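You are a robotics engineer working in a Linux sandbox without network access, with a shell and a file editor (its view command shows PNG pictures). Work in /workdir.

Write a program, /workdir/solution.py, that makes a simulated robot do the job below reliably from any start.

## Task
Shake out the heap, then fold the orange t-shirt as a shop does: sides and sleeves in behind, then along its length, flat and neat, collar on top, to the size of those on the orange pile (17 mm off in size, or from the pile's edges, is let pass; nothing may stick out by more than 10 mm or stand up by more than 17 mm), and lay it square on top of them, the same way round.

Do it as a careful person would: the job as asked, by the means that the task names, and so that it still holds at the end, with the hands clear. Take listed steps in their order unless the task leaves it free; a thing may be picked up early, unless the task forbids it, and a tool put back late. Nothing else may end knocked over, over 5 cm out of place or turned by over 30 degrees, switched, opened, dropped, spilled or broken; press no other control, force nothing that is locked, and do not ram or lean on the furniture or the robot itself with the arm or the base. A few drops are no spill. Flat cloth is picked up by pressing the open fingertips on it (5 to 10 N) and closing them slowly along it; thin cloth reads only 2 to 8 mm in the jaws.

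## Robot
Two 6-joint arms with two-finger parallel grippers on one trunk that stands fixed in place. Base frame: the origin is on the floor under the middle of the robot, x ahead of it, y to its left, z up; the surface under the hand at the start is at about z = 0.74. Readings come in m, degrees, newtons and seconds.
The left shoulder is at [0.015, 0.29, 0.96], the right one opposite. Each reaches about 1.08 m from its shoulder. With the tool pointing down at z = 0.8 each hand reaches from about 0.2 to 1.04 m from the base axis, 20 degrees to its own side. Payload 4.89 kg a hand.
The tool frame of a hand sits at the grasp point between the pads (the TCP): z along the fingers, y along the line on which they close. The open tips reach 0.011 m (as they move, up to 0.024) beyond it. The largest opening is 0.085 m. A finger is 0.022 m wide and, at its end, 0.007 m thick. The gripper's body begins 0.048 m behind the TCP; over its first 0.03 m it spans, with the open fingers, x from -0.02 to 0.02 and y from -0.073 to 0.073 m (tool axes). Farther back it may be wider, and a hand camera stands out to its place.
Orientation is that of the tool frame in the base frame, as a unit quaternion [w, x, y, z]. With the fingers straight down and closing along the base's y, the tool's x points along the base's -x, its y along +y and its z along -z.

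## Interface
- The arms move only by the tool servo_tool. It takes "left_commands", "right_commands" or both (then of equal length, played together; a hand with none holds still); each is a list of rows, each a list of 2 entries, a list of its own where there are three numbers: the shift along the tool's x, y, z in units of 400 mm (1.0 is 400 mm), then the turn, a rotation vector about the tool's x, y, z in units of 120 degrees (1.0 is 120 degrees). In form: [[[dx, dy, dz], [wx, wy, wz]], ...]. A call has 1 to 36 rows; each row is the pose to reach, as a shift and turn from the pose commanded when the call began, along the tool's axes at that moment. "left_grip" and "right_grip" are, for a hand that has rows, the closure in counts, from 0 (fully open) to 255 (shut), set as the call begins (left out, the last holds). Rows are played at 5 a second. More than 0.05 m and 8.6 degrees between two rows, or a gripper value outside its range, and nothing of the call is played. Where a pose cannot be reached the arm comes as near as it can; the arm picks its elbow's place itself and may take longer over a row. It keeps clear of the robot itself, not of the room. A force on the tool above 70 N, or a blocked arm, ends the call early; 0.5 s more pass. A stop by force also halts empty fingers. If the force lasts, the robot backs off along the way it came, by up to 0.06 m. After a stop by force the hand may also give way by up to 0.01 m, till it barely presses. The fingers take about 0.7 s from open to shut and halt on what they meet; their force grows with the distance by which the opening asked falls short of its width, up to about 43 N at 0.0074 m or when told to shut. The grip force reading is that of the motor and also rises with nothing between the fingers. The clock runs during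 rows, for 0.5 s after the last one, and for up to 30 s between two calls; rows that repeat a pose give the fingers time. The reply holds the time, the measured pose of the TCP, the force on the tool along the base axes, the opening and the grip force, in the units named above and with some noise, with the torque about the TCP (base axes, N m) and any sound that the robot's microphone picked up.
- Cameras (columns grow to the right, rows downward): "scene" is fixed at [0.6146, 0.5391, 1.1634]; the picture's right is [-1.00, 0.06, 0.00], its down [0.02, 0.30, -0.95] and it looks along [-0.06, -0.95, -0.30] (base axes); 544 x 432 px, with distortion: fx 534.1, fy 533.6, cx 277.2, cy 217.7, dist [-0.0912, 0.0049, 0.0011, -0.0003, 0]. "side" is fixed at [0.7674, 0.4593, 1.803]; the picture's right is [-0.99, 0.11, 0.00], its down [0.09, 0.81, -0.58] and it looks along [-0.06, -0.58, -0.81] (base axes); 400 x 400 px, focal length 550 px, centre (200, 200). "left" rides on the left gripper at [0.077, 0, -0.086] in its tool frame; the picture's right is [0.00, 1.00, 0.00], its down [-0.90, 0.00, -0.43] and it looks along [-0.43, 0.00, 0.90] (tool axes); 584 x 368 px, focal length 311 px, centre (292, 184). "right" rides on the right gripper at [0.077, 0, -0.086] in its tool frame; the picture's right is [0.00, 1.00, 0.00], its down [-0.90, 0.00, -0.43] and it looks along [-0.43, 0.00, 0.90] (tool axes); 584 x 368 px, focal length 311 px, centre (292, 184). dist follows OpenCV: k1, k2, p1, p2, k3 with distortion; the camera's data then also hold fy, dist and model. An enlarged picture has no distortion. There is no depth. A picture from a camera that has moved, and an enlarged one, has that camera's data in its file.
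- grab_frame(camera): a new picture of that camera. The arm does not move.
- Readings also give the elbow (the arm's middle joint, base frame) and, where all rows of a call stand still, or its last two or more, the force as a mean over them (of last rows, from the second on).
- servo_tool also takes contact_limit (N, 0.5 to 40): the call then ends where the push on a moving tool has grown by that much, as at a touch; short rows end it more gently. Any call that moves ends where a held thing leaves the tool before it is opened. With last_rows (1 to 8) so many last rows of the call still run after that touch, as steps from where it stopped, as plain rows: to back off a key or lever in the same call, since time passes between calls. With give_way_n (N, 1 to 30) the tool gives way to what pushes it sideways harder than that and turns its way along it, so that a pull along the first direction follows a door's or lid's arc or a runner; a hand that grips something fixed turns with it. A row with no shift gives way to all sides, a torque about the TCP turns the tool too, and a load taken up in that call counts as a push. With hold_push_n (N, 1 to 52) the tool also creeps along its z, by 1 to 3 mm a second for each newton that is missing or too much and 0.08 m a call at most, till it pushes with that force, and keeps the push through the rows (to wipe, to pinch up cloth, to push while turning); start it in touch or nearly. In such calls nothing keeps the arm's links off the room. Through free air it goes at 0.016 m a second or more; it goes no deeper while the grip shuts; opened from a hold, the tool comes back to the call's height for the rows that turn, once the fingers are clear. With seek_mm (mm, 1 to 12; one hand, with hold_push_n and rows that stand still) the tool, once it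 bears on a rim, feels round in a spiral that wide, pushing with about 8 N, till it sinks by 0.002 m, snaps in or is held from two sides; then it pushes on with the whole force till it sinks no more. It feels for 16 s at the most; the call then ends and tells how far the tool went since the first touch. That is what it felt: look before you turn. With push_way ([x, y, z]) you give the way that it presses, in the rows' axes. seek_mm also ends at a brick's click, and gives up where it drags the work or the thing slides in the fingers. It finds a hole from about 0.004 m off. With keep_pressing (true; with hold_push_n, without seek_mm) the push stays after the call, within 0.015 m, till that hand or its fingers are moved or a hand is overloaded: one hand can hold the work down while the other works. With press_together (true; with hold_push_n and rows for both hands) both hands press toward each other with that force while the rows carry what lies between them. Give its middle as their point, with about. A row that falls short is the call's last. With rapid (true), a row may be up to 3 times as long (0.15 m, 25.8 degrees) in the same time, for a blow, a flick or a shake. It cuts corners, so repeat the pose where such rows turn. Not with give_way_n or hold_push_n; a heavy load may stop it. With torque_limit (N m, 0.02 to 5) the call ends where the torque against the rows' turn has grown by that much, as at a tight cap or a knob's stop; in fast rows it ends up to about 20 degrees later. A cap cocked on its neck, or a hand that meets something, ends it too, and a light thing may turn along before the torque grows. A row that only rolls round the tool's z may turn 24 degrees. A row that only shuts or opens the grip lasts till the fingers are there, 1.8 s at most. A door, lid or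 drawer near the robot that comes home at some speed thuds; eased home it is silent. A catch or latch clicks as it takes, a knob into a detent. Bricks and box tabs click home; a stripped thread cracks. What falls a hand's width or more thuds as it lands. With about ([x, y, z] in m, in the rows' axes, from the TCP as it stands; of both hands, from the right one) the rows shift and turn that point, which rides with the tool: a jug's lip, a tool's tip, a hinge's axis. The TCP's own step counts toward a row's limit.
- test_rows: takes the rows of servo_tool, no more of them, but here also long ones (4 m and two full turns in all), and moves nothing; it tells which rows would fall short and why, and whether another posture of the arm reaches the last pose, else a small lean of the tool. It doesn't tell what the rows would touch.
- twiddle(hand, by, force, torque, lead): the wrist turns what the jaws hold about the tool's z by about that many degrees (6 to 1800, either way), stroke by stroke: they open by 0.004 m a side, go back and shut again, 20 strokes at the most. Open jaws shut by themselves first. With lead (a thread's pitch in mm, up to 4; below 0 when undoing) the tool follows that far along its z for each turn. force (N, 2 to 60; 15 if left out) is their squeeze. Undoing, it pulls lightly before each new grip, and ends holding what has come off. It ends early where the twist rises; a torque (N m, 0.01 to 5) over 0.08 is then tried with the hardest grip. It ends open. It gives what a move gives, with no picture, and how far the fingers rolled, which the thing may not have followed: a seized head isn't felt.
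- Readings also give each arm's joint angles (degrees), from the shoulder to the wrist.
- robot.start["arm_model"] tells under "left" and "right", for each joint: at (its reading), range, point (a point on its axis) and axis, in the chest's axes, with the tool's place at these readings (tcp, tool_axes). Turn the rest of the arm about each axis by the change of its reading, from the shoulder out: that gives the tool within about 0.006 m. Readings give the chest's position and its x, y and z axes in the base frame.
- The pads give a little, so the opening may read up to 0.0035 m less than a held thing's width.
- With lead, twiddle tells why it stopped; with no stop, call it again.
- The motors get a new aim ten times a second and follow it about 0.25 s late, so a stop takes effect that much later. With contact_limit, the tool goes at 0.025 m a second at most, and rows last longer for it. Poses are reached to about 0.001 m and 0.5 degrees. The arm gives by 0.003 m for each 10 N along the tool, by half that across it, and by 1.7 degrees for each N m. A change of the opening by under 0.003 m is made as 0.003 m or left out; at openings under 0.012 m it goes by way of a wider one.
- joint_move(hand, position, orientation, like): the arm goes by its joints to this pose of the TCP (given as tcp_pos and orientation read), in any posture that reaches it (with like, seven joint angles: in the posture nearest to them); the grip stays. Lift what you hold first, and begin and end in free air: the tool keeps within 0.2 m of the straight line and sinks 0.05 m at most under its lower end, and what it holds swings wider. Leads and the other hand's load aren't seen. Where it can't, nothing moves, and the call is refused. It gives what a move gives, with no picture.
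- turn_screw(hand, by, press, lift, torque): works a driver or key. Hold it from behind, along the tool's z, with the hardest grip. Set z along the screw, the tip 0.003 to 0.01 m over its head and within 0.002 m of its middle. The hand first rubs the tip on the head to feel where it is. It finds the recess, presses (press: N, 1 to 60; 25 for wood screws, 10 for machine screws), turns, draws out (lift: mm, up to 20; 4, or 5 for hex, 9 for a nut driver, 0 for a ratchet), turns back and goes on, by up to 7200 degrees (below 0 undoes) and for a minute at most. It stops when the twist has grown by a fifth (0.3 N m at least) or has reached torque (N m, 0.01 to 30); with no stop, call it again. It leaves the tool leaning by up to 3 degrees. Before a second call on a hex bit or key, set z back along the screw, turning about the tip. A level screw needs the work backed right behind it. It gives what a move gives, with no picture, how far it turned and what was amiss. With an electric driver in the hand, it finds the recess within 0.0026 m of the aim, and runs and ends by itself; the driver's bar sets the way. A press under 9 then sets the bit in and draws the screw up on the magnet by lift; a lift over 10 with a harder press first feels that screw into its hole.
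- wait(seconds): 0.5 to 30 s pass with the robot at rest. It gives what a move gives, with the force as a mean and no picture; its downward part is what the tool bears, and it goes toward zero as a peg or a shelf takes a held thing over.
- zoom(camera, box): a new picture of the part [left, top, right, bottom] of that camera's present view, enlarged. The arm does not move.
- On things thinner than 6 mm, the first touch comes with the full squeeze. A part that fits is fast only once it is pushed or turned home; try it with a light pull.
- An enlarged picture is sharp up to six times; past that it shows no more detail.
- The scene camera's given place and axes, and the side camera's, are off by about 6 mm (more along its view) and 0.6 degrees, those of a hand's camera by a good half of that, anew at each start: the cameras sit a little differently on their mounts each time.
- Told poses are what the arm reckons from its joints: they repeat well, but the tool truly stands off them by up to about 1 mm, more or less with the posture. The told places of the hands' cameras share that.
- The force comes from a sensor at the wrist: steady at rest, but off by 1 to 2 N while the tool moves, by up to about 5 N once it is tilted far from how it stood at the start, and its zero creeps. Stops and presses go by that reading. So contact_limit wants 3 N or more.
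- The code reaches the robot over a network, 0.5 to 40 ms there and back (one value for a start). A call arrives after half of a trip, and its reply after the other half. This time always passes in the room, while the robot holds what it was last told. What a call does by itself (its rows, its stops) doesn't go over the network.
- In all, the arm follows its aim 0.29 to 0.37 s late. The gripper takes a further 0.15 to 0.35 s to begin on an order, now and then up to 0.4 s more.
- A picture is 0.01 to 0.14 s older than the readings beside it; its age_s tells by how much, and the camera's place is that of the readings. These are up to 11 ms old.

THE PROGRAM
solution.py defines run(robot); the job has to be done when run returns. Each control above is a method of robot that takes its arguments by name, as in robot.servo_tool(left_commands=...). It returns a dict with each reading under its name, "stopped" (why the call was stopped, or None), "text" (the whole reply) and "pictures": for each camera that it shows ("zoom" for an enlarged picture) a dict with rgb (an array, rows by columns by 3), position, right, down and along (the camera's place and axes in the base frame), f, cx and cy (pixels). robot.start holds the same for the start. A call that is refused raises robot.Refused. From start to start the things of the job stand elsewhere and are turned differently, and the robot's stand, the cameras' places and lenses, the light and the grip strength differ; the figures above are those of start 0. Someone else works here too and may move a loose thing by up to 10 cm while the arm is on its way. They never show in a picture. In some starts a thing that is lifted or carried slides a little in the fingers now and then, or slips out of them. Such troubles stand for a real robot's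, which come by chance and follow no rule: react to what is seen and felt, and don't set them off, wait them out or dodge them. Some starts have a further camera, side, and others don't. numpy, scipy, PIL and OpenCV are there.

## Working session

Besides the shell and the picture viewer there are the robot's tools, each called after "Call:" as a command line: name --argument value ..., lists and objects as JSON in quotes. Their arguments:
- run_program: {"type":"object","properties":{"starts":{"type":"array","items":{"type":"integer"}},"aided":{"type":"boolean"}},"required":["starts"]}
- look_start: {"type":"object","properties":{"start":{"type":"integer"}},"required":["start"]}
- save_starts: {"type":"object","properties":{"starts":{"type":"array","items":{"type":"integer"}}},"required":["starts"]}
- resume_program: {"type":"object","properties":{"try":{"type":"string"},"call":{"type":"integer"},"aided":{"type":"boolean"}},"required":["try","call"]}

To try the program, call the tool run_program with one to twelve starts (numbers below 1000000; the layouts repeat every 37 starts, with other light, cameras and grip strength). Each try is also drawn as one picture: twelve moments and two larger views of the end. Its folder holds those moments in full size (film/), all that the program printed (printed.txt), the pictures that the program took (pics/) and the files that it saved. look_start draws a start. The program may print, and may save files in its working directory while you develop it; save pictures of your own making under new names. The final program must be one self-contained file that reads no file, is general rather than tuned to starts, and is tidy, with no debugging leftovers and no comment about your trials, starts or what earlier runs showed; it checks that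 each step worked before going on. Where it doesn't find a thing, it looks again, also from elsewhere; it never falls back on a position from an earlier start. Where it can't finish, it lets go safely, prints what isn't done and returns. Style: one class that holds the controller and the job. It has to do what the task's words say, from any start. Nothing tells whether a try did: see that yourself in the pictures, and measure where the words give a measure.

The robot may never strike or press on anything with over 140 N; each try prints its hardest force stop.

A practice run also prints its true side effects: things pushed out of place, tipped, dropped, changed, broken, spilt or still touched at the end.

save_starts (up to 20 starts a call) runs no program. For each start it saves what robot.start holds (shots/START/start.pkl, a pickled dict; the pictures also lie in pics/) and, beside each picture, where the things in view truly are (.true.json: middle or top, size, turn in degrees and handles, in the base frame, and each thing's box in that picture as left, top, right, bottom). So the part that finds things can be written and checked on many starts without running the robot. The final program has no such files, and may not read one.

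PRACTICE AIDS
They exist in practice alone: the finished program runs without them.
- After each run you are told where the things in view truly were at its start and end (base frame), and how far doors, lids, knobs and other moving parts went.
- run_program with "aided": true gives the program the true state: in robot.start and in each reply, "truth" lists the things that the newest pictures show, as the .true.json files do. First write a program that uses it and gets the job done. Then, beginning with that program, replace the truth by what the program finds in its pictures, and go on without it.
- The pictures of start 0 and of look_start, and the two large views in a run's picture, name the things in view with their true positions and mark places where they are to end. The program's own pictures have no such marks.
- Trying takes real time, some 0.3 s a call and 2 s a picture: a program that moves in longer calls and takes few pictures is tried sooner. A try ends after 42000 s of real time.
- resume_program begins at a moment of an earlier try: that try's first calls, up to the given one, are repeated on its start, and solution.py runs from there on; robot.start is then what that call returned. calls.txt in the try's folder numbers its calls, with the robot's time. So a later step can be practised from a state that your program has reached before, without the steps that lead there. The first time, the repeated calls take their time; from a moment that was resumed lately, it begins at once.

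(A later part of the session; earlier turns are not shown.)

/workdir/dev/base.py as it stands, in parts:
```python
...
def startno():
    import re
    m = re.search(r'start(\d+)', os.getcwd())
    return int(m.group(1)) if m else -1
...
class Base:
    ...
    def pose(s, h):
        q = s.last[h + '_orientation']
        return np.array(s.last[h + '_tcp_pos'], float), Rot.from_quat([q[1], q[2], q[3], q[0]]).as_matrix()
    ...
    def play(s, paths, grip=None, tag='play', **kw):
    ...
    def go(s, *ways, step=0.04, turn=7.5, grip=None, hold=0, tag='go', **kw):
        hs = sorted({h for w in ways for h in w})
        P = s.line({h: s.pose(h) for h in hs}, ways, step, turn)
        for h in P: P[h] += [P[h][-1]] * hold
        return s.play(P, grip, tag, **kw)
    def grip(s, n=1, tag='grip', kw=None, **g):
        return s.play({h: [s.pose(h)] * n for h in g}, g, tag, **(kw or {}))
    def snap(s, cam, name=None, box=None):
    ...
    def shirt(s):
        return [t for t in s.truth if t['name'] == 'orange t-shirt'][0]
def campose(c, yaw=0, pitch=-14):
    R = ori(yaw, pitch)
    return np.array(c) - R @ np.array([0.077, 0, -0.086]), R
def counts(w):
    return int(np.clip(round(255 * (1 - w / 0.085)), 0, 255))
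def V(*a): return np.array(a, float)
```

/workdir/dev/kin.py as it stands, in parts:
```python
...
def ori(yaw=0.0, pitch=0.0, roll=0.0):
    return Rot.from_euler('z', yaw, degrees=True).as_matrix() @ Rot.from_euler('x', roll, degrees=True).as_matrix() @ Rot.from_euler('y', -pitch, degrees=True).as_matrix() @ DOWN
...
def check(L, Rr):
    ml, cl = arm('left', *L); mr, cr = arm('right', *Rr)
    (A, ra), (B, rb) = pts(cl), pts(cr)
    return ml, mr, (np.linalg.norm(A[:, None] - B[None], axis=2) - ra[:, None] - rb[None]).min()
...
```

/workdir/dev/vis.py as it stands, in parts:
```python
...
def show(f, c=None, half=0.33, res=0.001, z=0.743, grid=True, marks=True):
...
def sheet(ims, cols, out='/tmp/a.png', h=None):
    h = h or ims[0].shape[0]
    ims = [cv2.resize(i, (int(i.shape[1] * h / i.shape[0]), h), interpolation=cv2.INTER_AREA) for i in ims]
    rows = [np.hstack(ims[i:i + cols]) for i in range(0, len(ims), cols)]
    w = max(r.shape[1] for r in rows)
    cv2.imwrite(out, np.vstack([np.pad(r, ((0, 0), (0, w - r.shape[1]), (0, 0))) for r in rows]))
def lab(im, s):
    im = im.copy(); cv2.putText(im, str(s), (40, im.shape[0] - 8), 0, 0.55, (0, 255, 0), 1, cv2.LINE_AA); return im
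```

View /tmp/a.png

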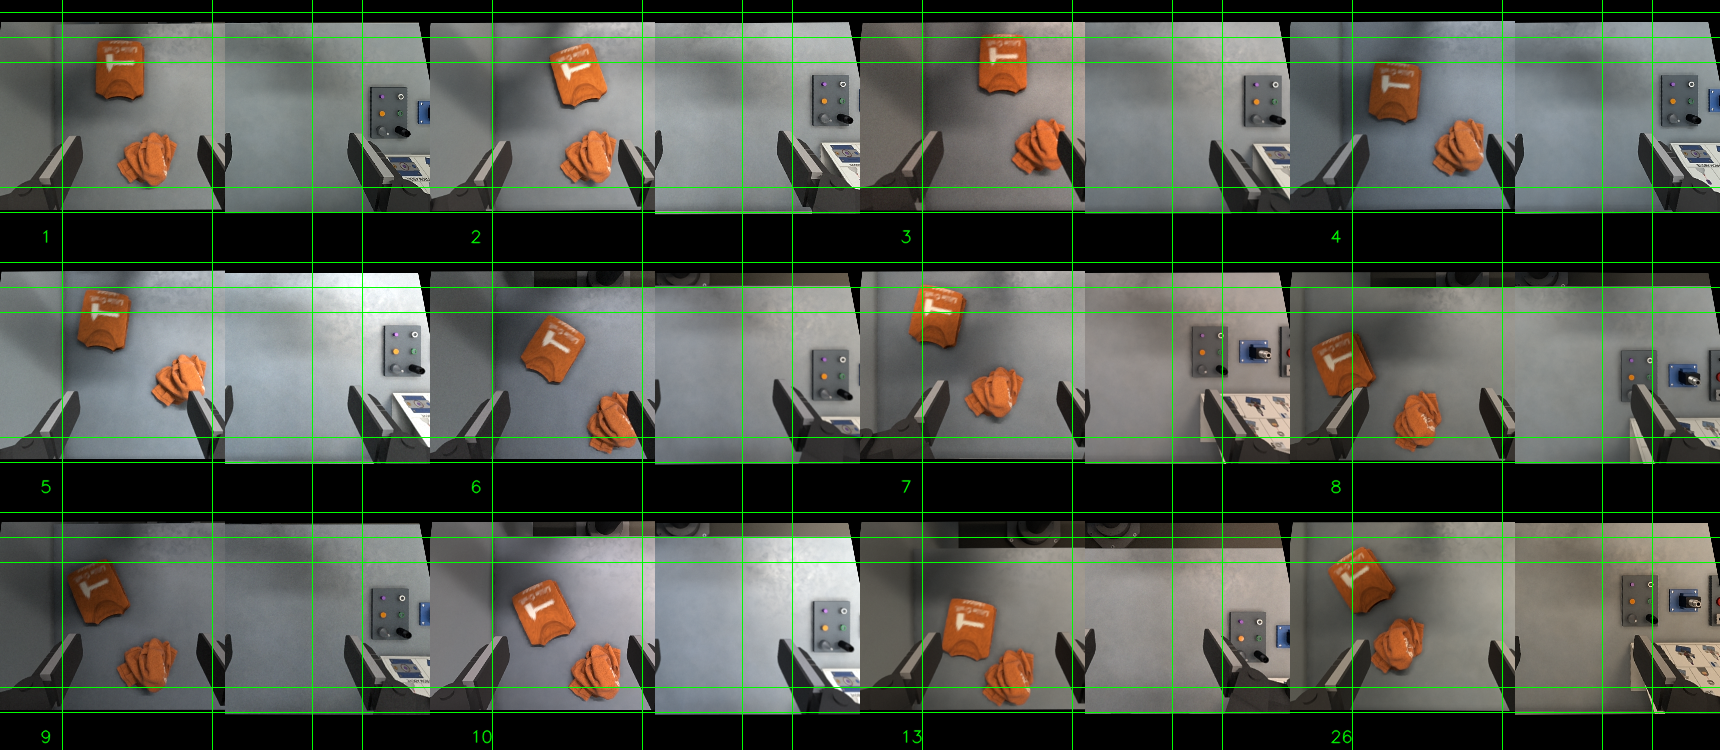

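```bash
cd /workdir; cat > /tmp/g.py <<'E'
import sys; sys.path.insert(0,'/workdir/dev')
from kin import *
import itertools
def ev(pairs):  # list of (L,R)
    r=np.array([check(a,b) for a,b in pairs]); return r.min(0)
def lean(R, toward, deg):
    ax=np.cross([0,0,-1],[toward[0],toward[1],0]); return Rot.from_rotvec(ax/np.linalg.norm(ax)*deg,degrees=True).as_matrix()@R
for C in ((0.58,0.08),(0.55,0.12),(0.58,0.02)):
  print(C)
  for ang in (180,160,200,135,225,90,270,0):
    u=np.array([np.cos(np.radians(ang)),np.sin(np.radians(ang))]); v=np.array([-u[1],u[0]])
    P=lambda a,b,z: np.r_[np.array(C)+a*u+b*v,z]
    out=[]
    for sg in (1,-1):
      best=None
      for swap in (0,1):
        for y1,y2,tl in itertools.product((0,180,90,-90),(0,180,90,-90),(0,)):
          prs=[]
          for t in (0,0.25,0.5,0.75,1):
            c,s_=np.cos(t*np.pi),np.sin(t*np.pi)
            a=(P(-0.2,sg*(0.09+0.06*c),0.765+0.05*s_),ori(ang+y1)); b=(P(0.12,sg*(0.09+0.12*c),0.765+0.1*s_),ori(ang+y2))
            prs.append((a,b) if swap else (b,a))
          r=ev(prs); sc=min(r[0]+0.02,r[1]+0.02,r[2])
          if best is None or sc>best[0]: best=(sc,'hem=L' if swap else 'hem=R',np.round(r,2).tolist())
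      out.append(best[1:])
    best=None
    for swap in (1,-1):
        prs=[((P(0.18*np.cos(t*np.pi),swap*0.075,0.765+0.15*np.sin(t*np.pi)),ori(ang+90*swap+180)),(P(0.18*np.cos(t*np.pi),-swap*0.075,0.765+0.15*np.sin(t*np.pi)),ori(ang-90*swap+180))) for t in (0,.25,.5,.75,1)]
        r=ev(prs); sc=min(r[0]+0.02,r[1]+0.02,r[2])
        if best is None or sc>best[0]: best=(sc,np.round(r,2).tolist())
    print('  ',ang,out,'last',best[1])
E
python3 /tmp/g.py
```

```text
(0.58, 0.08)
   180 [('hem=R', [0.25, 0.07, 0.08]), ('hem=L', [0.14, 0.11, 0.05])] last [0.18, 0.11, 0.06]
   160 [('hem=R', [0.33, 0.12, 0.13]), ('hem=R', [0.41, -0.03, 0.12])] last [0.14, 0.17, 0.06]
   200 [('hem=L', [0.06, 0.3, 0.11]), ('hem=L', [0.19, 0.19, 0.1])] last [0.23, 0.06, 0.06]
   135 [('hem=R', [0.41, 0.2, 0.17]), ('hem=R', [0.34, 0.03, 0.16])] last [0.11, 0.25, 0.02]
   225 [('hem=L', [0.1, 0.29, 0.14]), ('hem=L', [0.26, 0.3, 0.14])] last [0.31, 0.02, 0.05]
   90 [('hem=R', [0.34, 0.36, 0.23]), ('hem=R', [0.16, 0.19, 0.23])] last [0.24, 0.02, -0.04]
   270 [('hem=L', [0.24, 0.1, 0.17]), ('hem=L', [0.42, 0.26, 0.23])] last [0.24, 0.02, -0.04]
   0 [('hem=R', [0.19, 0.2, 0.11]), ('hem=L', [0.34, 0.1, 0.12])] last [0.18, 0.11, 0.06]
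(0.55, 0.12)
   180 [('hem=R', [0.3, 0.07, 0.09]), ('hem=L', [0.19, 0.09, 0.05])] last [0.22, 0.11, 0.06]
   160 [('hem=R', [0.38, 0.13, 0.13]), ('hem=R', [0.46, -0.03, 0.13])] last [0.18, 0.17, 0.06]
   200 [('hem=L', [0.11, 0.29, 0.13]), ('hem=L', [0.23, 0.17, 0.09])] last [0.27, 0.06, 0.06]
   135 [('hem=R', [0.46, 0.21, 0.18]), ('hem=R', [0.37, 0.03, 0.16])] last [0.16, 0.24, 0.01]
   225 [('hem=L', [0.14, 0.29, 0.15]), ('hem=L', [0.3, 0.27, 0.11])] last [0.35, 0.02, 0.05]
   90 [('hem=R', [0.38, 0.36, 0.23]), ('hem=R', [0.2, 0.2, 0.23])] last [0.29, 0.01, -0.03]
   270 [('hem=L', [0.28, 0.11, 0.17]), ('hem=L', [0.46, 0.26, 0.22])] last [0.29, 0.01, -0.03]
   0 [('hem=R', [0.23, 0.18, 0.09]), ('hem=R', [0.13, 0.34, 0.12])] last [0.22, 0.11, 0.06]
(0.58, 0.02)
   180 [('hem=R', [0.2, 0.1, 0.08]), ('hem=L', [0.12, 0.16, 0.07])] last [0.16, 0.14, 0.06]
   160 [('hem=R', [0.28, 0.15, 0.12]), ('hem=R', [0.38, 0.01, 0.12])] last [0.11, 0.2, 0.06]
   200 [('hem=L', [0.03, 0.35, 0.11]), ('hem=L', [0.17, 0.24, 0.12])] last [0.21, 0.09, 0.06]
   135 [('hem=R', [0.38, 0.23, 0.16]), ('hem=R', [0.32, 0.06, 0.15])] last [0.08, 0.28, 0.03]
   225 [('hem=L', [0.08, 0.31, 0.15]), ('hem=L', [0.25, 0.35, 0.15])] last [0.3, 0.06, 0.04]
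   90 [('hem=R', [0.31, 0.39, 0.23]), ('hem=R', [0.15, 0.22, 0.17])] last [0.2, 0.07, -0.05]
   270 [('hem=L', [0.23, 0.13, 0.17]), ('hem=L', [0.4, 0.29, 0.23])] last [0.2, 0.07, -0.05]
   0 [('hem=R', [0.16, 0.26, 0.12]), ('hem=L', [0.29, 0.13, 0.12])] last [0.16, 0.14, 0.06]
```

```bash
cd /workdir; sed -n '/^def arm/,/^if __name__/p' dev/kin.py | head -n -1 > dev/kinpart.py
cat > dev/common.py <<'E'
import itertools
H = ('left', 'right')
def wrap(a): return (a + 180) % 360 - 180
def yaw_of(d):
    """yaw at which the jaws close along d"""
    return wrap(np.degrees(np.arctan2(d[1], d[0])) - 90)
def pinch(s, pts, w=0.04, push=7, hover=0.88):
    s.go({h: ([*p, hover], ori(y)) for h, (p, y) in pts.items()}, {h: ([*p, 0.777], ori(y)) for h, (p, y) in pts.items()}, grip={h: counts(w) for h in pts}, tag='above', step=0.048, turn=8.4)
    s.go({h: ([*p, 0.767], ori(y)) for h, (p, y) in pts.items()}, hold=2, hold_push_n=push, tag='press')
    s.grip(3, kw=dict(hold_push_n=push), **{h: 255 for h in pts})
def top(s, c, name, z=1.36):
    s.go({'right': campose([c[0] - 0.12, c[1], z], 0, -14), 'left': ([0.4, 0.45, 1.1], ori())}, grip={'left': 0, 'right': 0}, step=0.048, turn=8.4, hold=1, tag='look')
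    s.snap('right', name); s.snap('right', name + 'z', [112, 20, 472, 300]); s.snap('scene', name)
def release(s, hands, w=0.04, up=0.1):
    s.play({h: [s.pose(h)] * 4 + [(s.pose(h)[0] + [0, 0, up * k / 3], s.pose(h)[1]) for k in (1, 2, 3)] for h in hands}, {h: counts(w) for h in hands}, tag='release')
def two(x, z, half, y, yl=0, yr=0):
    return {'left': ([x, y + half, z], ori(yl)), 'right': ([x, y - half, z], ori(yr))}
def step1(s):
    T = s.shirt(); oc = np.array(T['own_corners'])[:, :2]
    A = (oc[3] + [-0.015, 0.01], 45); B = (oc[2] + [0.012, 0.008], 58)
    pinch(s, {'left': A, 'right': B}, w=0.045, hover=0.92)
    s.go({'left': ([*A[0] + [-0.02, 0.04], 0.9], None), 'right': ([*B[0] + [0, -0.02], 0.9], None)}, two(0.7, 1.17, 0.21, 0.06), two(0.74, 1.12, 0.21, 0.06), two(0.42, 0.78, 0.21, 0.06), tag='lay1', step=0.048)
    release(s, H)
    s.snap('scene', 'lay1')
E
cat > dev/e4.py <<'E'
def best_yaws(paths, y0):
    """paths {hand: [pos]}, y0 {hand: yaw}; flips by 180 for clearance"""
    best = None
    for f in itertools.product((0, 180), repeat=2):
        y = {h: wrap(y0[h] + k) for h, k in zip(H, f)}
        if max(abs(v) for v in y.values()) > 150: continue
        c = min(check((a, ori(y['left'])), (b, ori(y['right'])))[2] for a, b in zip(paths['left'], paths['right']))
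        c = min(c, 0.06) - 1e-4 * sum(abs(v) for v in y.values())
        if best is None or c > best[0]: best = (c, y)
    return best[1]
def run(robot):
    s = Base(robot); v = startno() // 37
    step1(s)
    oc = np.array(s.shirt()['own_corners'])[:, :2]
    a, b = (oc[0], oc[1]) if oc[0][1] > oc[1][1] else (oc[1], oc[0])
    e = (a - b) / np.linalg.norm(a - b); n = V(e[1], -e[0])
    if v % 2 == 0:
        pts = {'left': (a - 0.012 * e, wrap(yaw_of(n))), 'right': (b + 0.012 * e, wrap(yaw_of(-n)))}; yl, yr = -90, 90
    else:
        pts = {'left': (a - 0.01 * n, yaw_of(e)), 'right': (b - 0.01 * n, yaw_of(e))}; yl, yr = 0, 0
    pinch(s, pts)
    half = np.linalg.norm(pts['left'][0] - pts['right'][0]) / 2 - (0.002 if v % 2 == 0 else 0.018)
    T = lambda x, z: two(x, z, half, 0.07, yl, yr)
    s.go(T(0.66, 0.9), T(0.5, 1.27), tag='lift2', step=0.048)
    if v in (0, 1, 2):
        P = [T(0.5, z) for z in (1.2, 1.2, 1.29, 1.29, 1.2, 1.2, 1.27, 1.27)]
        s.play({h: [p[h] for p in P] for h in H}, rapid=True, tag='shake')
    for c in ('scene', 'side'): s.snap(c, 'hang')
    if v in (0, 1):
        s.go(T(0.32, 1.22), T(0.79, 0.775), tag='lay2')
    elif v in (2, 3):
        s.go(T(0.25, 1.2), T(0.4, 1.08), T(0.7, 0.8), T(0.79, 0.775), tag='lay2')
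    elif v == 4:
        P = [T(x, z) for x, z in ((0.6, 1.25), (0.68, 1.2), (0.68, 1.2), (0.55, 1.2), (0.41, 1.2), (0.41, 1.2), (0.5, 1.08), (0.6, 0.97), (0.68, 0.86), (0.75, 0.8), (0.79, 0.78), (0.79, 0.775))]
        s.play({h: [p[h] for p in P] for h in H}, rapid=True, tag='fling')
    else:
        s.go(T(0.3, 1.25), hold=2, tag='pre')
        s.go(T(0.79, 0.775), step=0.1, rapid=True, hold=1, tag='lay2')
    release(s, H)
    top(s, (0.6, 0.07), 'flat')
    oc = np.array(s.shirt()['own_corners'])[:, :2]; neck = np.array(s.shirt()['neck'][:2])
    o = (oc[0] + oc[1]) / 2; u = (neck - o) / np.linalg.norm(neck - o); lat = V(u[1], -u[0])
    f = 0.0925
    for sg in (-1, 1):
        out = sg * lat
        hem = max(oc[:2], key=lambda p: p @ out); cuff = max(oc[2:], key=lambda p: p @ out)
        hh, hs = ('left', 'right') if out[1] > 0 else ('right', 'left')
        along = v in (1, 4)
        G = {hh: hem + 0.012 * u, hs: cuff}
        if v == 2: G[hs] = o + u * 0.355 + out * 0.16
        if along: G[hh] = hem - 0.01 * out; G[hs] = cuff - 0.015 * out
        if v == 5: G = {hs: cuff}
        ends = {}; arcs = {}
        for h, g in G.items():
            isa = along or (v == 2 and h == hs)
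            sin = (g - o) @ out - (0 if isa else 0.02)
            land = g + out * (2 * f + 0.005 - sin - (g - o) @ out)
            r = sin - f
            arcs[h] = [V(*(g + (land - g) * (1 - np.cos(t)) / 2), 0.768 + 0.008 * t / np.pi + 0.85 * r * np.sin(t)) for t in np.linspace(0, np.pi, 13)[1:]]
        y0 = {h: yaw_of(u if along or (v == 2 and h == hs) else out) for h in G}
        y = best_yaws(arcs, y0) if len(G) == 2 else {h: (y0[h] + 90) % 180 - 90 for h in G}
        s.go({'left': ([0.5, 0.35, 1.0], None), 'right': ([0.5, -0.2, 1.0], None)}, step=0.048, tag='apart')
        pinch(s, {h: (G[h], y[h]) for h in G})
        s.play({h: [(p, ori(y[h])) for p in arcs[h]] for h in G}, tag='fold')
        s.snap('scene', 'over')
        release(s, list(G))
        top(s, (0.6, 0.07), 'side')
E
cat dev/base.py dev/kinpart.py dev/common.py dev/e4.py > solution.py
cat > dev/mock.py <<'E'
"""Kinematic stand-in for the robot: checks row limits, reach and clearance of a program offline."""
import sys, os, pickle, json, numpy as np
from scipy.spatial.transform import Rotation as Rot
sys.path.insert(0, '/workdir/dev'); import kin
class Mock:
    class Refused(Exception): pass
    def __init__(s, truths=None, start=0):
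        s.start = pickle.load(open(f'/workdir/shots/{start}/start.pkl', 'rb'))
        s.start['truth'] = json.load(open(f'/workdir/shots/{start}/pics/000_scene.true.json'))['things']
        s.st = dict(s.start); s.truths = truths or (lambda m: m.start['truth']); s.k = 0
        s.P = {h: (np.array(s.st[h + '_tcp_pos']), Rot.from_quat(np.roll(s.st[h + '_orientation'], -1)).as_matrix()) for h in ('left', 'right')}
    def servo_tool(s, rapid=False, **a):
        P0 = dict(s.P); n = len(a.get('left_commands') or a['right_commands']); assert n <= 36; worst = np.full(3, 9.0); s.k += 1
        for i in range(n):
            for h in P0:
                if h + '_commands' in a:
                    d, w = a[h + '_commands'][i]
                    q = (P0[h][0] + P0[h][1] @ np.array(d) * 0.4, P0[h][1] @ Rot.from_rotvec(np.array(w) * 120, degrees=True).as_matrix())
                    k = 3 if rapid else 1
                    if np.linalg.norm(q[0] - s.P[h][0]) > 0.05 * k or np.degrees(Rot.from_matrix(q[1].T @ s.P[h][1]).magnitude()) > 8.6 * k: print('TOO LONG call', s.k, h, i, q[0], s.P[h][0])
                    s.P[h] = q
            worst = np.minimum(worst, kin.check(s.P['left'], s.P['right']))
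        if worst.min() < 0.03: print('tight call', s.k, worst.round(3), s.P['left'][0].round(2), s.P['right'][0].round(2))
        s.st = dict(s.st); s.st['time_s'] += 0.2 * n + 0.5
        for h in P0:
            s.st[h + '_tcp_pos'] = s.P[h][0].tolist(); s.st[h + '_orientation'] = np.roll(Rot.from_matrix(s.P[h][1]).as_quat(), 1).tolist()
            if h + '_grip' in a: s.st[h + '_opening'] = max(0.004, 0.085 * (1 - a[h + '_grip'] / 255))
        return s.st
    def grab_frame(s, camera): return dict(s.st, truth=s.truths(s))
    def zoom(s, camera, box): return dict(s.st, truth=s.truths(s), pictures={'zoom': s.st['pictures'][camera]})
    def wait(s, seconds): return s.st
E
cat > /tmp/t.py <<'E'
import sys, os; sys.path.insert(0,'/workdir/dev')
from mock import Mock
def truths(m):
    if m.k<8: oc=[[0.71,0.19,0.75],[0.70,-0.12,0.75],[0.41,-0.16,0.75],[0.43,0.26,0.75]]
    else: oc=[[0.79,0.225,0.75],[0.79,-0.085,0.75],[0.45,-0.16,0.75],[0.45,0.30,0.75]]
    return [dict(name='orange t-shirt',own_corners=oc,neck=[0.39,0.07,0.75],lies_open=1,top_z=1)]
for v in range(6):
    d=f'/tmp/mock/start{v*37}'; os.makedirs(d,exist_ok=True); os.chdir(d)
    g={}; exec(open('/workdir/solution.py').read(),g); m=Mock(truths); g['run'](m); print(v,'time',m.st['time_s'])
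E
python3 /tmp/t.py
```

```text
tight call 13 [ 0.185 -0.009  0.198] [0.4  0.45 1.1 ] [0.53 0.07 1.26]
tight call 20 [ 0.379 -0.009  0.164] [0.4  0.45 1.1 ] [0.53 0.07 1.26]
tight call 22 [0.165 0.091 0.028] [0.78 0.22 0.78] [0.45 0.3  0.78]
tight call 27 [ 0.168 -0.009  0.095] [0.4  0.45 1.1 ] [0.53 0.07 1.26]
0 time 62.900000000000006
tight call 13 [ 0.184 -0.009  0.155] [0.4  0.45 1.1 ] [0.53 0.07 1.26]
tight call 20 [ 0.379 -0.009  0.168] [0.4  0.45 1.1 ] [0.53 0.07 1.26]
tight call 27 [ 0.155 -0.009  0.091] [0.4  0.45 1.1 ] [0.53 0.07 1.26]
1 time 62.3
tight call 13 [ 0.185 -0.009  0.198] [0.4  0.45 1.1 ] [0.53 0.07 1.26]
tight call 20 [ 0.379 -0.009  0.152] [0.4  0.45 1.1 ] [0.53 0.07 1.26]
tight call 27 [ 0.168 -0.009  0.063] [0.4  0.45 1.1 ] [0.53 0.07 1.26]
2 time 63.9
tight call 12 [ 0.184 -0.009  0.155] [0.4  0.45 1.1 ] [0.53 0.07 1.26]
tight call 19 [ 0.379 -0.009  0.164] [0.4  0.45 1.1 ] [0.53 0.07 1.26]
tight call 21 [0.165 0.091 0.028] [0.78 0.23 0.78] [0.45 0.3  0.78]
tight call 26 [ 0.168 -0.009  0.095] [0.4  0.45 1.1 ] [0.53 0.07 1.26]
3 time 60.800000000000004
tight call 12 [ 0.185 -0.009  0.198] [0.4  0.45 1.1 ] [0.53 0.07 1.26]
tight call 19 [ 0.379 -0.009  0.168] [0.4  0.45 1.1 ] [0.53 0.07 1.26]
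tight call 26 [ 0.155 -0.009  0.091] [0.4  0.45 1.1 ] [0.53 0.07 1.26]
4 time 59.0
tight call 13 [ 0.184 -0.009  0.155] [0.4  0.45 1.1 ] [0.53 0.07 1.26]
tight call 15 [ 0.209  0.293 -0.033] [ 0.45 -0.16  0.78] [ 0.5 -0.2  1. ]
tight call 16 [ 0.229  0.293 -0.003] [ 0.45 -0.16  0.77] [ 0.5 -0.2  1. ]
tight call 17 [ 0.229  0.293 -0.003] [ 0.45 -0.16  0.77] [ 0.5 -0.2  1. ]
tight call 18 [ 0.23   0.293 -0.012] [0.45 0.09 0.78] [ 0.5 -0.2  1. ]
tight call 20 [ 0.379 -0.009  0.2  ] [0.4  0.45 1.1 ] [0.53 0.07 1.26]
tight call 22 [ 0.387  0.091 -0.019] [0.5  0.35 1.  ] [0.45 0.3  0.78]
tight call 23 [ 0.387  0.108 -0.01 ] [0.5  0.35 1.  ] [0.45 0.3  0.77]
tight call 24 [ 0.387  0.108 -0.01 ] [0.5  0.35 1.  ] [0.45 0.3  0.77]
tight call 25 [ 0.387  0.109 -0.018] [0.5  0.35 1.  ] [0.45 0.05 0.78]
tight call 27 [ 0.379 -0.009  0.196] [0.4  0.45 1.1 ] [0.53 0.07 1.26]
5 time 58.5
```

```bash
cd /workdir; sed -i 's/if v == 5: G = {hs: cuff}/if v == 5: G = {hh: cuff}/' dev/e4.py; sed -i 's/campose(\[c\[0\] - 0.12, c\[1\], z\], 0, -14)/campose([c[0] - 0.13, c[1], z], 0, -11)/; s/def top(s, c, name, z=1.36)/def top(s, c, name, z=1.34)/' dev/common.py; cat dev/base.py dev/kinpart.py dev/common.py dev/e4.py > solution.py; python3 /tmp/t.py | tail -8
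```

```text
tight call 12 [0.185 0.014 0.198] [0.4  0.45 1.1 ] [0.53 0.07 1.24]
tight call 19 [0.379 0.014 0.167] [0.4  0.45 1.1 ] [0.53 0.07 1.24]
tight call 26 [0.155 0.014 0.094] [0.4  0.45 1.1 ] [0.53 0.07 1.24]
4 time 59.0
tight call 13 [0.184 0.014 0.155] [0.4  0.45 1.1 ] [0.53 0.07 1.24]
tight call 20 [0.379 0.014 0.166] [0.4  0.45 1.1 ] [0.53 0.07 1.24]
tight call 27 [0.379 0.014 0.164] [0.4  0.45 1.1 ] [0.53 0.07 1.24]
5 time 55.30000000000001
```

Call:
run_program --starts '[0,37,74,111,148,185]' --aided true

```text
start 0: the program ran to its end; ended at 79 s after 41 calls; force stops 0; side effects: none; picture: runs/007_start0/film.png
truly, at the start (base frame, m): orange t-shirt middle [0.712, -0.095, 0.772], its own corners (two of the hem, then the upper outer ends) [[0.634, -0.112, 0.741], [0.704, -0.092, 0.741], [0.775, -0.185, 0.741], [0.646, -0.027, 0.741]], the middle of its top edge [0.798, -0.105, 0.745], 20% lying open; folded orange t-shirt middle [0.467, -0.394, 0.771], turned -74.0 degrees; folded orange t-shirt middle [0.476, -0.382, 0.75], turned -77.0 degrees
truly, at the end (base frame, m): orange t-shirt middle [0.577, 0.085, 0.748], its own corners (two of the hem, then the upper outer ends) [[0.77, 0.241, 0.742], [0.795, 0.071, 0.757], [0.484, 0.043, 0.751], [0.501, 0.125, 0.76]], the middle of its top edge [0.382, 0.073, 0.742], 56% lying open

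start 37: the program ran to its end; ended at 80 s after 41 calls; force stops 0; side effects: none; picture: runs/007_start37/film.png
truly, at the start (base frame, m): orange t-shirt middle [0.712, -0.095, 0.772], its own corners (two of the hem, then the upper outer ends) [[0.634, -0.112, 0.741], [0.704, -0.093, 0.741], [0.775, -0.185, 0.741], [0.646, -0.028, 0.741]], the middle of its top edge [0.798, -0.105, 0.745], 20% lying open; folded orange t-shirt middle [0.467, -0.394, 0.771], turned -74.0 degrees; folded orange t-shirt middle [0.476, -0.382, 0.75], turned -77.0 degrees
truly, at the end (base frame, m): orange t-shirt middle [0.568, 0.07, 0.75], its own corners (two of the hem, then the upper outer ends) [[0.787, 0.124, 0.756], [0.785, 0.011, 0.756], [0.488, 0.027, 0.758], [0.484, 0.13, 0.756]], the middle of its top edge [0.372, 0.061, 0.742], 43% lying open

start 74: the program ran to its end; ended at 75 s after 41 calls; force stops 0; side effects: none; picture: runs/007_start74/film.png
truly, at the start (base frame, m): orange t-shirt middle [0.712, -0.095, 0.772], its own corners (two of the hem, then the upper outer ends) [[0.634, -0.112, 0.741], [0.704, -0.092, 0.741], [0.775, -0.185, 0.741], [0.646, -0.027, 0.741]], the middle of its top edge [0.798, -0.105, 0.745], 20% lying open; folded orange t-shirt middle [0.467, -0.394, 0.771], turned -74.0 degrees; folded orange t-shirt middle [0.476, -0.382, 0.75], turned -77.0 degrees
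truly, at the end (base frame, m): orange t-shirt middle [0.574, 0.077, 0.749], its own corners (two of the hem, then the upper outer ends) [[0.777, 0.232, 0.742], [0.794, 0.055, 0.757], [0.471, 0.001, 0.75], [0.433, 0.169, 0.748]], the middle of its top edge [0.39, 0.059, 0.743], 53% lying open

start 111: the program ran to its end; ended at 76 s after 40 calls; force stops 0; side effects: none; picture: runs/007_start111/film.png
truly, at the start (base frame, m): orange t-shirt middle [0.712, -0.095, 0.772], its own corners (two of the hem, then the upper outer ends) [[0.634, -0.112, 0.741], [0.704, -0.093, 0.741], [0.775, -0.185, 0.741], [0.646, -0.028, 0.741]], the middle of its top edge [0.798, -0.105, 0.745], 20% lying open; folded orange t-shirt middle [0.467, -0.394, 0.771], turned -74.0 degrees; folded orange t-shirt middle [0.476, -0.382, 0.75], turned -77.0 degrees
truly, at the end (base frame, m): orange t-shirt middle [0.58, 0.071, 0.748], its own corners (two of the hem, then the upper outer ends) [[0.807, 0.142, 0.767], [0.799, 0.03, 0.759], [0.5, 0.058, 0.751], [0.5, 0.121, 0.759]], the middle of its top edge [0.382, 0.07, 0.742], 56% lying open

start 148: the program ran to its end; ended at 72 s after 40 calls; force stops 0; side effects: none; picture: runs/007_start148/film.png
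truly, at the start (base frame, m): orange t-shirt middle [0.712, -0.095, 0.772], its own corners (two of the hem, then the upper outer ends) [[0.634, -0.112, 0.741], [0.704, -0.093, 0.741], [0.775, -0.185, 0.741], [0.646, -0.028, 0.741]], the middle of its top edge [0.798, -0.105, 0.745], 20% lying open; folded orange t-shirt middle [0.467, -0.394, 0.771], turned -74.0 degrees; folded orange t-shirt middle [0.476, -0.382, 0.75], turned -77.0 degrees
truly, at the end (base frame, m): orange t-shirt middle [0.584, 0.072, 0.751], its own corners (two of the hem, then the upper outer ends) [[0.796, 0.128, 0.752], [0.796, 0.018, 0.761], [0.478, 0.054, 0.753], [0.454, 0.078, 0.766]], the middle of its top edge [0.401, 0.061, 0.742], 35% lying open

start 185: the program ran to its end; ended at 72 s after 41 calls; force stops 0; side effects: none; picture: runs/007_start185/film.png
truly, at the start (base frame, m): orange t-shirt middle [0.712, -0.095, 0.772], its own corners (two of the hem, then the upper outer ends) [[0.634, -0.112, 0.741], [0.704, -0.093, 0.741], [0.775, -0.185, 0.741], [0.646, -0.028, 0.741]], the middle of its top edge [0.798, -0.105, 0.745], 20% lying open; folded orange t-shirt middle [0.467, -0.394, 0.771], turned -74.0 degrees; folded orange t-shirt middle [0.476, -0.382, 0.75], turned -77.0 degrees
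truly, at the end (base frame, m): orange t-shirt middle [0.562, 0.053, 0.747], its own corners (two of the hem, then the upper outer ends) [[0.79, 0.158, 0.747], [0.782, -0.093, 0.751], [0.472, -0.021, 0.744], [0.486, 0.087, 0.748]], the middle of its top edge [0.368, 0.058, 0.742], 69% lying open
```

```bash
cd /workdir; python3 -c "
import sys; sys.path.insert(0,'dev')
from vis import *
S=(0,37,74,111,148,185)
sheet([lab(show(glob.glob(f'runs/007_start{i}/*flat_right.pkl')[0],c=(0.58,0.07),half=0.3,res=0.0011),i) for i in S],3)
sheet([lab(show(sorted(glob.glob(f'runs/007_start{i}/*sidez_right.pkl'))[1],c=(0.58,0.07),half=0.27,res=0.001),i) for i in S],3,out='/tmp/b.png')
"; grep -E '^\[' runs/007_start37/log.txt | cut -c1-170 | tail -18
```

```text
[shake] t=26.5 real=631 l [0.4998, 0.2075, 1.271] o0.0021 F[0.0, 0.1, -0.8] r [0.5003, -0.0679, 1.2704] o0.0021 F[0.0, -0.2, -0.5] stop=None
[lay2] t=31.8 real=733 l [0.7921, 0.2077, 0.7765] o0.0021 F[-1.0, 0.2, 0.4] r [0.7903, -0.0662, 0.7754] o0.0021 F[-0.2, -0.2, 0.5] stop=None
[release] t=34.3 real=759 l [0.7919, 0.2077, 0.8766] o0.0399 F[-0.5, 0.0, -0.7] r [0.7905, -0.0663, 0.8753] o0.0399 F[0.2, -0.2, -0.1] stop=None
[look] t=37.4 real=767 l [0.3998, 0.4485, 1.1002] o0.0849 F[-0.2, 0.3, 0.1] r [0.5305, 0.0706, 1.2415] o0.0852 F[0.1, -0.2, -0.4] stop=None
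[apart] t=39.9 real=776 l [0.5004, 0.3506, 0.9995] o0.0849 F[0.1, 0.1, 0.3] r [0.4998, -0.2007, 1.0004] o0.0852 F[0.1, -0.3, -0.2] stop=None
[above] t=43.5 real=791 l [0.4924, -0.0958, 0.7784] o0.0405 F[0.1, 0.1, 0.4] r [0.8002, -0.072, 0.7786] o0.0396 F[0.4, -0.4, 0.4] stop=None
[press] t=44.8 real=826 l [0.4937, -0.0966, 0.7653] o0.0408 F[-1.5, 1.1, 12.6] r [0.7993, -0.0718, 0.7637] o0.0399 F[-0.2, -1.6, 11.3] stop=None
[grip] t=50.9 real=1052 l [0.4946, -0.0972, 0.7672] o0.0063 F[1.4, 0.5, 8.1] r [0.7986, -0.071, 0.7657] o0.0021 F[-1.4, -0.9, 7.3] stop=None
[fold] t=54.0 real=1153 l [0.489, 0.0345, 0.7739] o0.0063 F[1.7, -1.2, 2.5] r [0.7946, 0.0274, 0.7734] o0.0021 F[-1.4, -0.4, 0.8] stop=None
[release] t=56.8 real=1226 l [0.488, 0.0342, 0.873] o0.0405 F[-0.2, 0.0, -0.4] r [0.7949, 0.0275, 0.873] o0.0399 F[0.6, -0.1, -0.3] stop=None
[look] t=60.0 real=1234 l [0.3999, 0.449, 1.1018] o0.0852 F[0.0, -0.5, -0.5] r [0.5283, 0.0709, 1.2404] o0.0852 F[0.3, -0.3, -0.4] stop=None
[apart] t=62.5 real=1244 l [0.4997, 0.3495, 0.9994] o0.0852 F[-0.3, 0.2, -0.1] r [0.5011, -0.2, 1.0005] o0.0852 F[0.6, 0.1, -0.3] stop=None
[above] t=66.1 real=1260 l [0.7962, 0.2182, 0.777] o0.0405 F[0.0, 0.4, 0.2] r [0.4853, 0.2127, 0.7759] o0.0399 F[0.5, -0.1, 0.2] stop=None
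[press] t=67.4 real=1302 l [0.7949, 0.2182, 0.7638] o0.0408 F[-1.3, 0.3, 11.9] r [0.4855, 0.2131, 0.7642] o0.0405 F[-1.3, -2.4, 10.6] stop=None
[grip] t=70.9 real=1421 l [0.7943, 0.2176, 0.7659] o0.0015 F[-2.6, 0.4, 7.3] r [0.4865, 0.2133, 0.766] o0.0045 F[2.9, 0.3, 5.6] stop=None
[fold] t=74.1 real=1501 l [0.7986, 0.1189, 0.7728] o0.0015 F[-2.3, 0.1, 0.8] r [0.4878, 0.1045, 0.7734] o0.0045 F[2.1, 0.1, 1.6] stop=None
[release] t=76.9 real=1559 l [0.799, 0.1194, 0.8725] o0.0405 F[-0.6, -0.4, -0.5] r [0.4879, 0.104, 0.8728] o0.0405 F[-0.2, -0.6, -0.1] stop=None
[look] t=80.2 real=1565 l [0.3992, 0.4503, 1.0993] o0.0849 F[0.0, 0.1, 0.0] r [0.5293, 0.0696, 1.2413] o0.0852 F[0.2, -0.1, -0.5] stop=None
```

View /tmp/a.png

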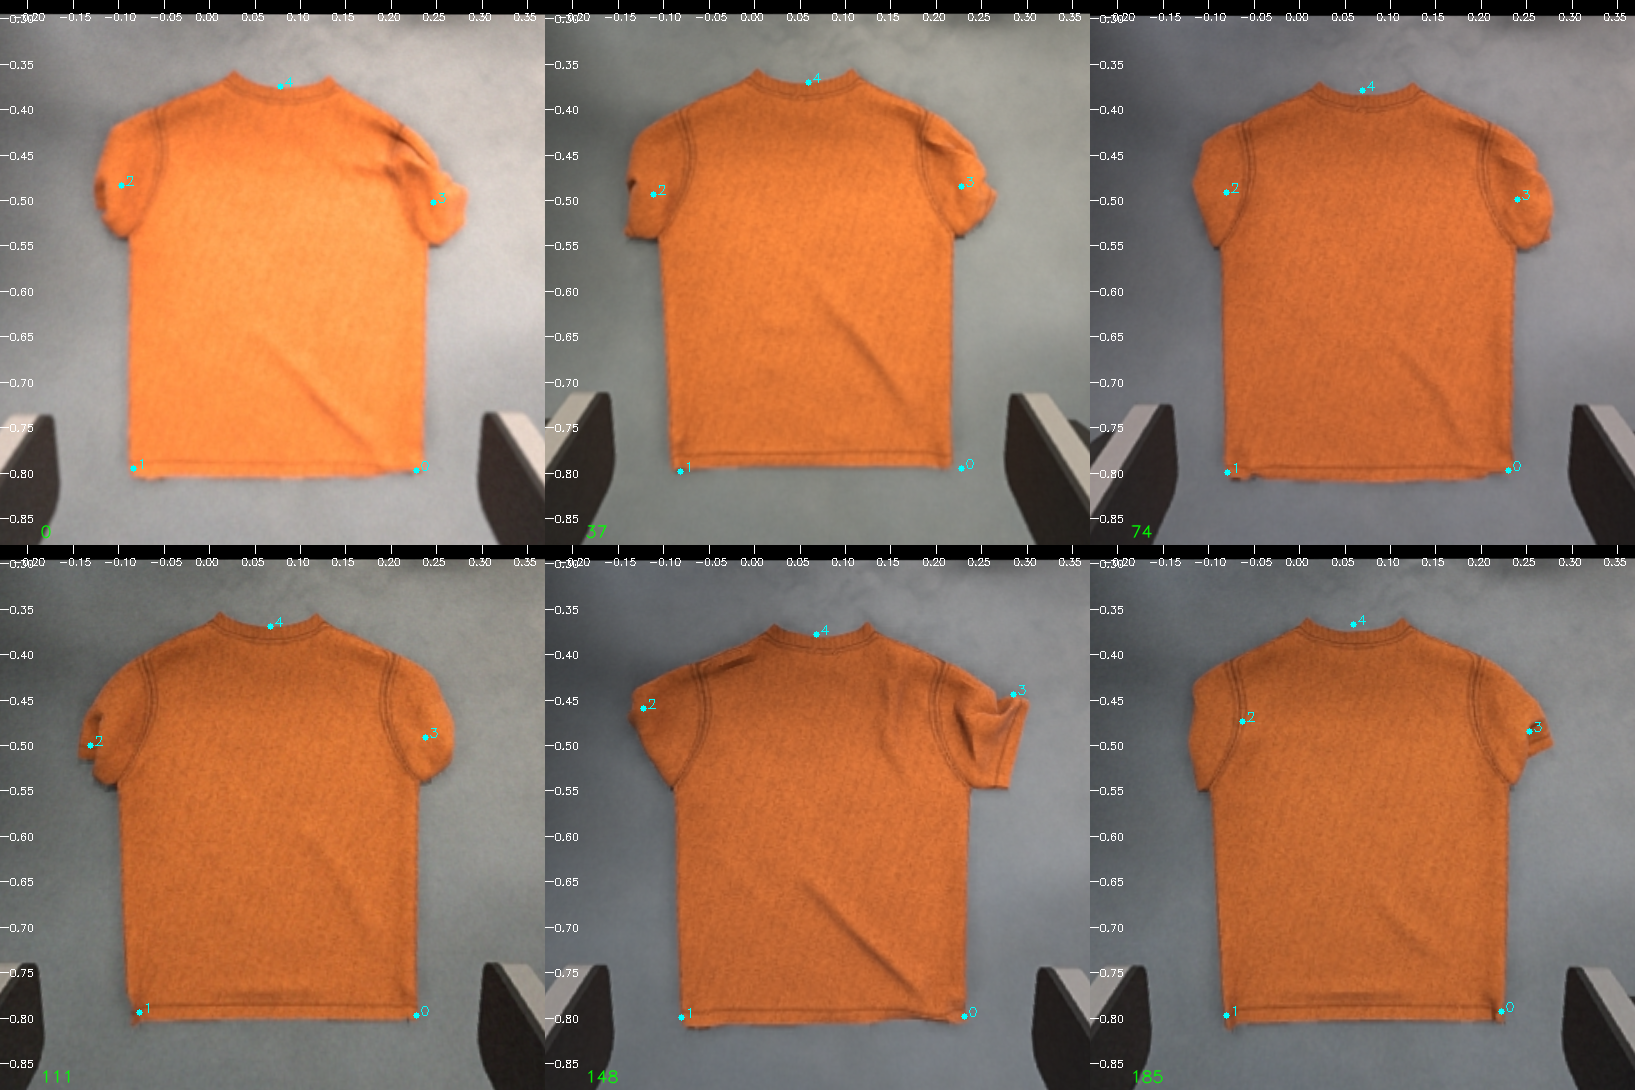

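View /tmp/b.png

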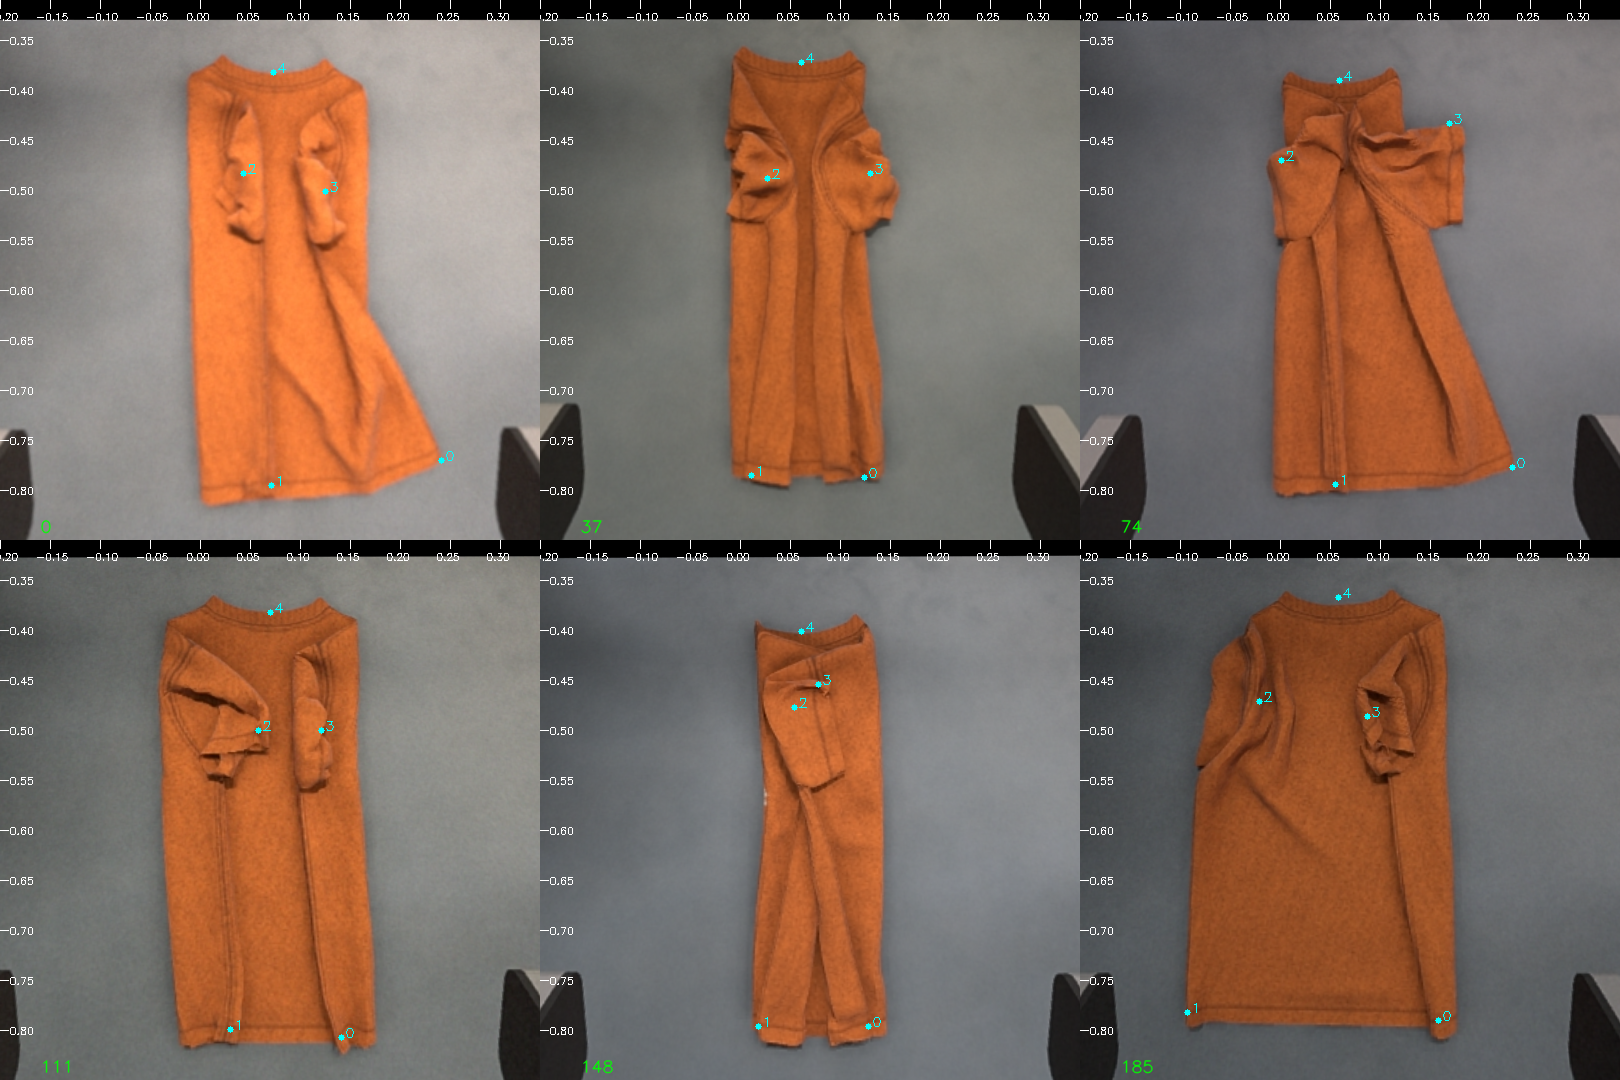

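```bash
cd /workdir; for i in 0 74 111; do grep -E '^\[(press|grip|fold)' runs/007_start$i/log.txt | cut -c1-170 | tail -6; done; for i in 0 37 74 111 148 185; do grep -E 'flat_right|side_right' runs/007_start$i/log.txt | awk '{print $(NF-1), $NF}' | tr '\n' ' '; echo; done; python3 -c "
import sys; sys.path.insert(0,'dev')
from vis import *
fs=sum([sorted(glob.glob(f'runs/007_start{i}/*hang*.png'))+sorted(glob.glob(f'runs/007_start{i}/*over*.png')) for i in (0,111)],[])
sheet([lab(cv2.imread(f),f[9:]) for f in fs],4,h=340)"
```

```text
[press] t=44.9 real=838 l [0.4846, -0.0955, 0.7652] o0.0408 F[-0.6, 0.5, 8.3] r [0.7835, -0.0824, 0.7644] o0.0403 F[0.4, 0.3, 7.8] stop=None
[grip] t=51.0 real=1053 l [0.4846, -0.0953, 0.7675] o0.0053 F[1.2, 1.4, 7.0] r [0.7837, -0.0817, 0.7661] o0.0024 F[0.5, 1.1, 7.2] stop=None
[fold] t=54.1 real=1149 l [0.4854, 0.0405, 0.7727] o0.0053 F[0.2, 0.8, 2.0] r [0.7832, 0.0165, 0.7725] o0.0024 F[-0.5, 0.1, 0.8] stop=None
[press] t=66.9 real=1291 l [0.786, 0.2284, 0.7675] o0.0396 F[-0.4, 0.3, 0.4] r [0.5032, 0.2479, 0.7656] o0.0403 F[-2.3, -0.5, 8.6] stop=None
[grip] t=69.4 real=1392 l [0.786, 0.2279, 0.7664] o0.0000 F[-1.6, 0.8, 6.8] r [0.504, 0.2471, 0.7676] o0.0055 F[0.5, -0.7, 6.3] stop=None
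[fold] t=72.5 real=1469 l [0.7838, 0.1277, 0.7727] o0.0000 F[0.0, 0.2, 1.1] r [0.5004, 0.1173, 0.7732] o0.0055 F[-0.8, 0.9, 2.8] stop=None
[press] t=45.0 real=850 l [0.4476, -0.0892, 0.7651] o0.0403 F[1.4, 1.6, 11.8] r [0.788, -0.0781, 0.7638] o0.0409 F[-1.8, 0.2, 9.4] stop=None
[grip] t=47.8 real=946 l [0.4477, -0.0891, 0.7677] o0.0040 F[1.8, -1.2, 6.9] r [0.7885, -0.0783, 0.766] o0.0023 F[-1.3, 0.6, 6.8] stop=None
[fold] t=50.8 real=1035 l [0.4436, 0.0412, 0.7738] o0.0040 F[1.0, -0.9, 3.1] r [0.7857, 0.019, 0.7728] o0.0023 F[-0.8, -0.8, 0.8] stop=None
[press] t=63.6 real=1163 l [0.7865, 0.2298, 0.7634] o0.0400 F[-1.8, -0.6, 9.7] r [0.4428, 0.2312, 0.764] o0.0400 F[0.6, -1.6, 9.2] stop=None
[grip] t=65.6 real=1217 l [0.7863, 0.2301, 0.7651] o0.0000 F[1.2, -1.7, 6.2] r [0.4432, 0.2319, 0.7663] o0.0029 F[2.1, -0.7, 7.6] stop=None
[fold] t=68.7 real=1298 l [0.7873, 0.1312, 0.7718] o0.0000 F[0.9, 0.2, 0.6] r [0.443, 0.0998, 0.7727] o0.0029 F[0.0, -0.1, 0.8] stop=None
[press] t=43.0 real=792 l [0.5015, -0.1311, 0.7659] o0.0404 F[-0.7, 0.4, 8.3] r [0.7824, -0.0758, 0.764] o0.0404 F[-2.5, 0.6, 10.6] stop=None
[grip] t=45.1 real=857 l [0.5018, -0.1308, 0.7679] o0.0024 F[0.6, 1.8, 7.9] r [0.7828, -0.0767, 0.7663] o0.0024 F[0.3, 1.1, 5.9] stop=None
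[fold] t=48.2 real=945 l [0.4964, 0.0619, 0.7715] o0.0024 F[-0.2, 0.0, 0.9] r [0.7794, 0.0173, 0.7726] o0.0024 F[-0.4, -0.6, 1.6] stop=None
[press] t=60.8 real=1070 l [0.7867, 0.2259, 0.7639] o0.0404 F[-2.8, -0.9, 10.5] r [0.4921, 0.2384, 0.7664] o0.0400 F[-2.0, -1.2, 10.9] stop=None
[grip] t=66.9 real=1265 l [0.7869, 0.2266, 0.766] o0.0020 F[0.7, -0.9, 7.2] r [0.4925, 0.2381, 0.7688] o0.0064 F[0.2, -1.2, 6.7] stop=None
[fold] t=70.0 real=1385 l [0.7869, 0.1332, 0.7721] o0.0020 F[0.0, 0.6, 0.7] r [0.4948, 0.1124, 0.7738] o0.0064 F[-0.8, 0.8, 4.4] stop=None
0.93, 0.78)] 0.72, 0.774)] 0.56, 0.776)] 
0.93, 0.772)] 0.66, 0.782)] 0.43, 0.782)] 
0.93, 0.772)] 0.67, 0.779)] 0.53, 0.778)] 
0.93, 0.772)] 0.77, 0.773)] 0.56, 0.779)] 
0.93, 0.77)] 0.64, 0.776)] 0.35, 0.778)] 
0.93, 0.772)] 0.86, 0.776)] 0.69, 0.777)] 
```

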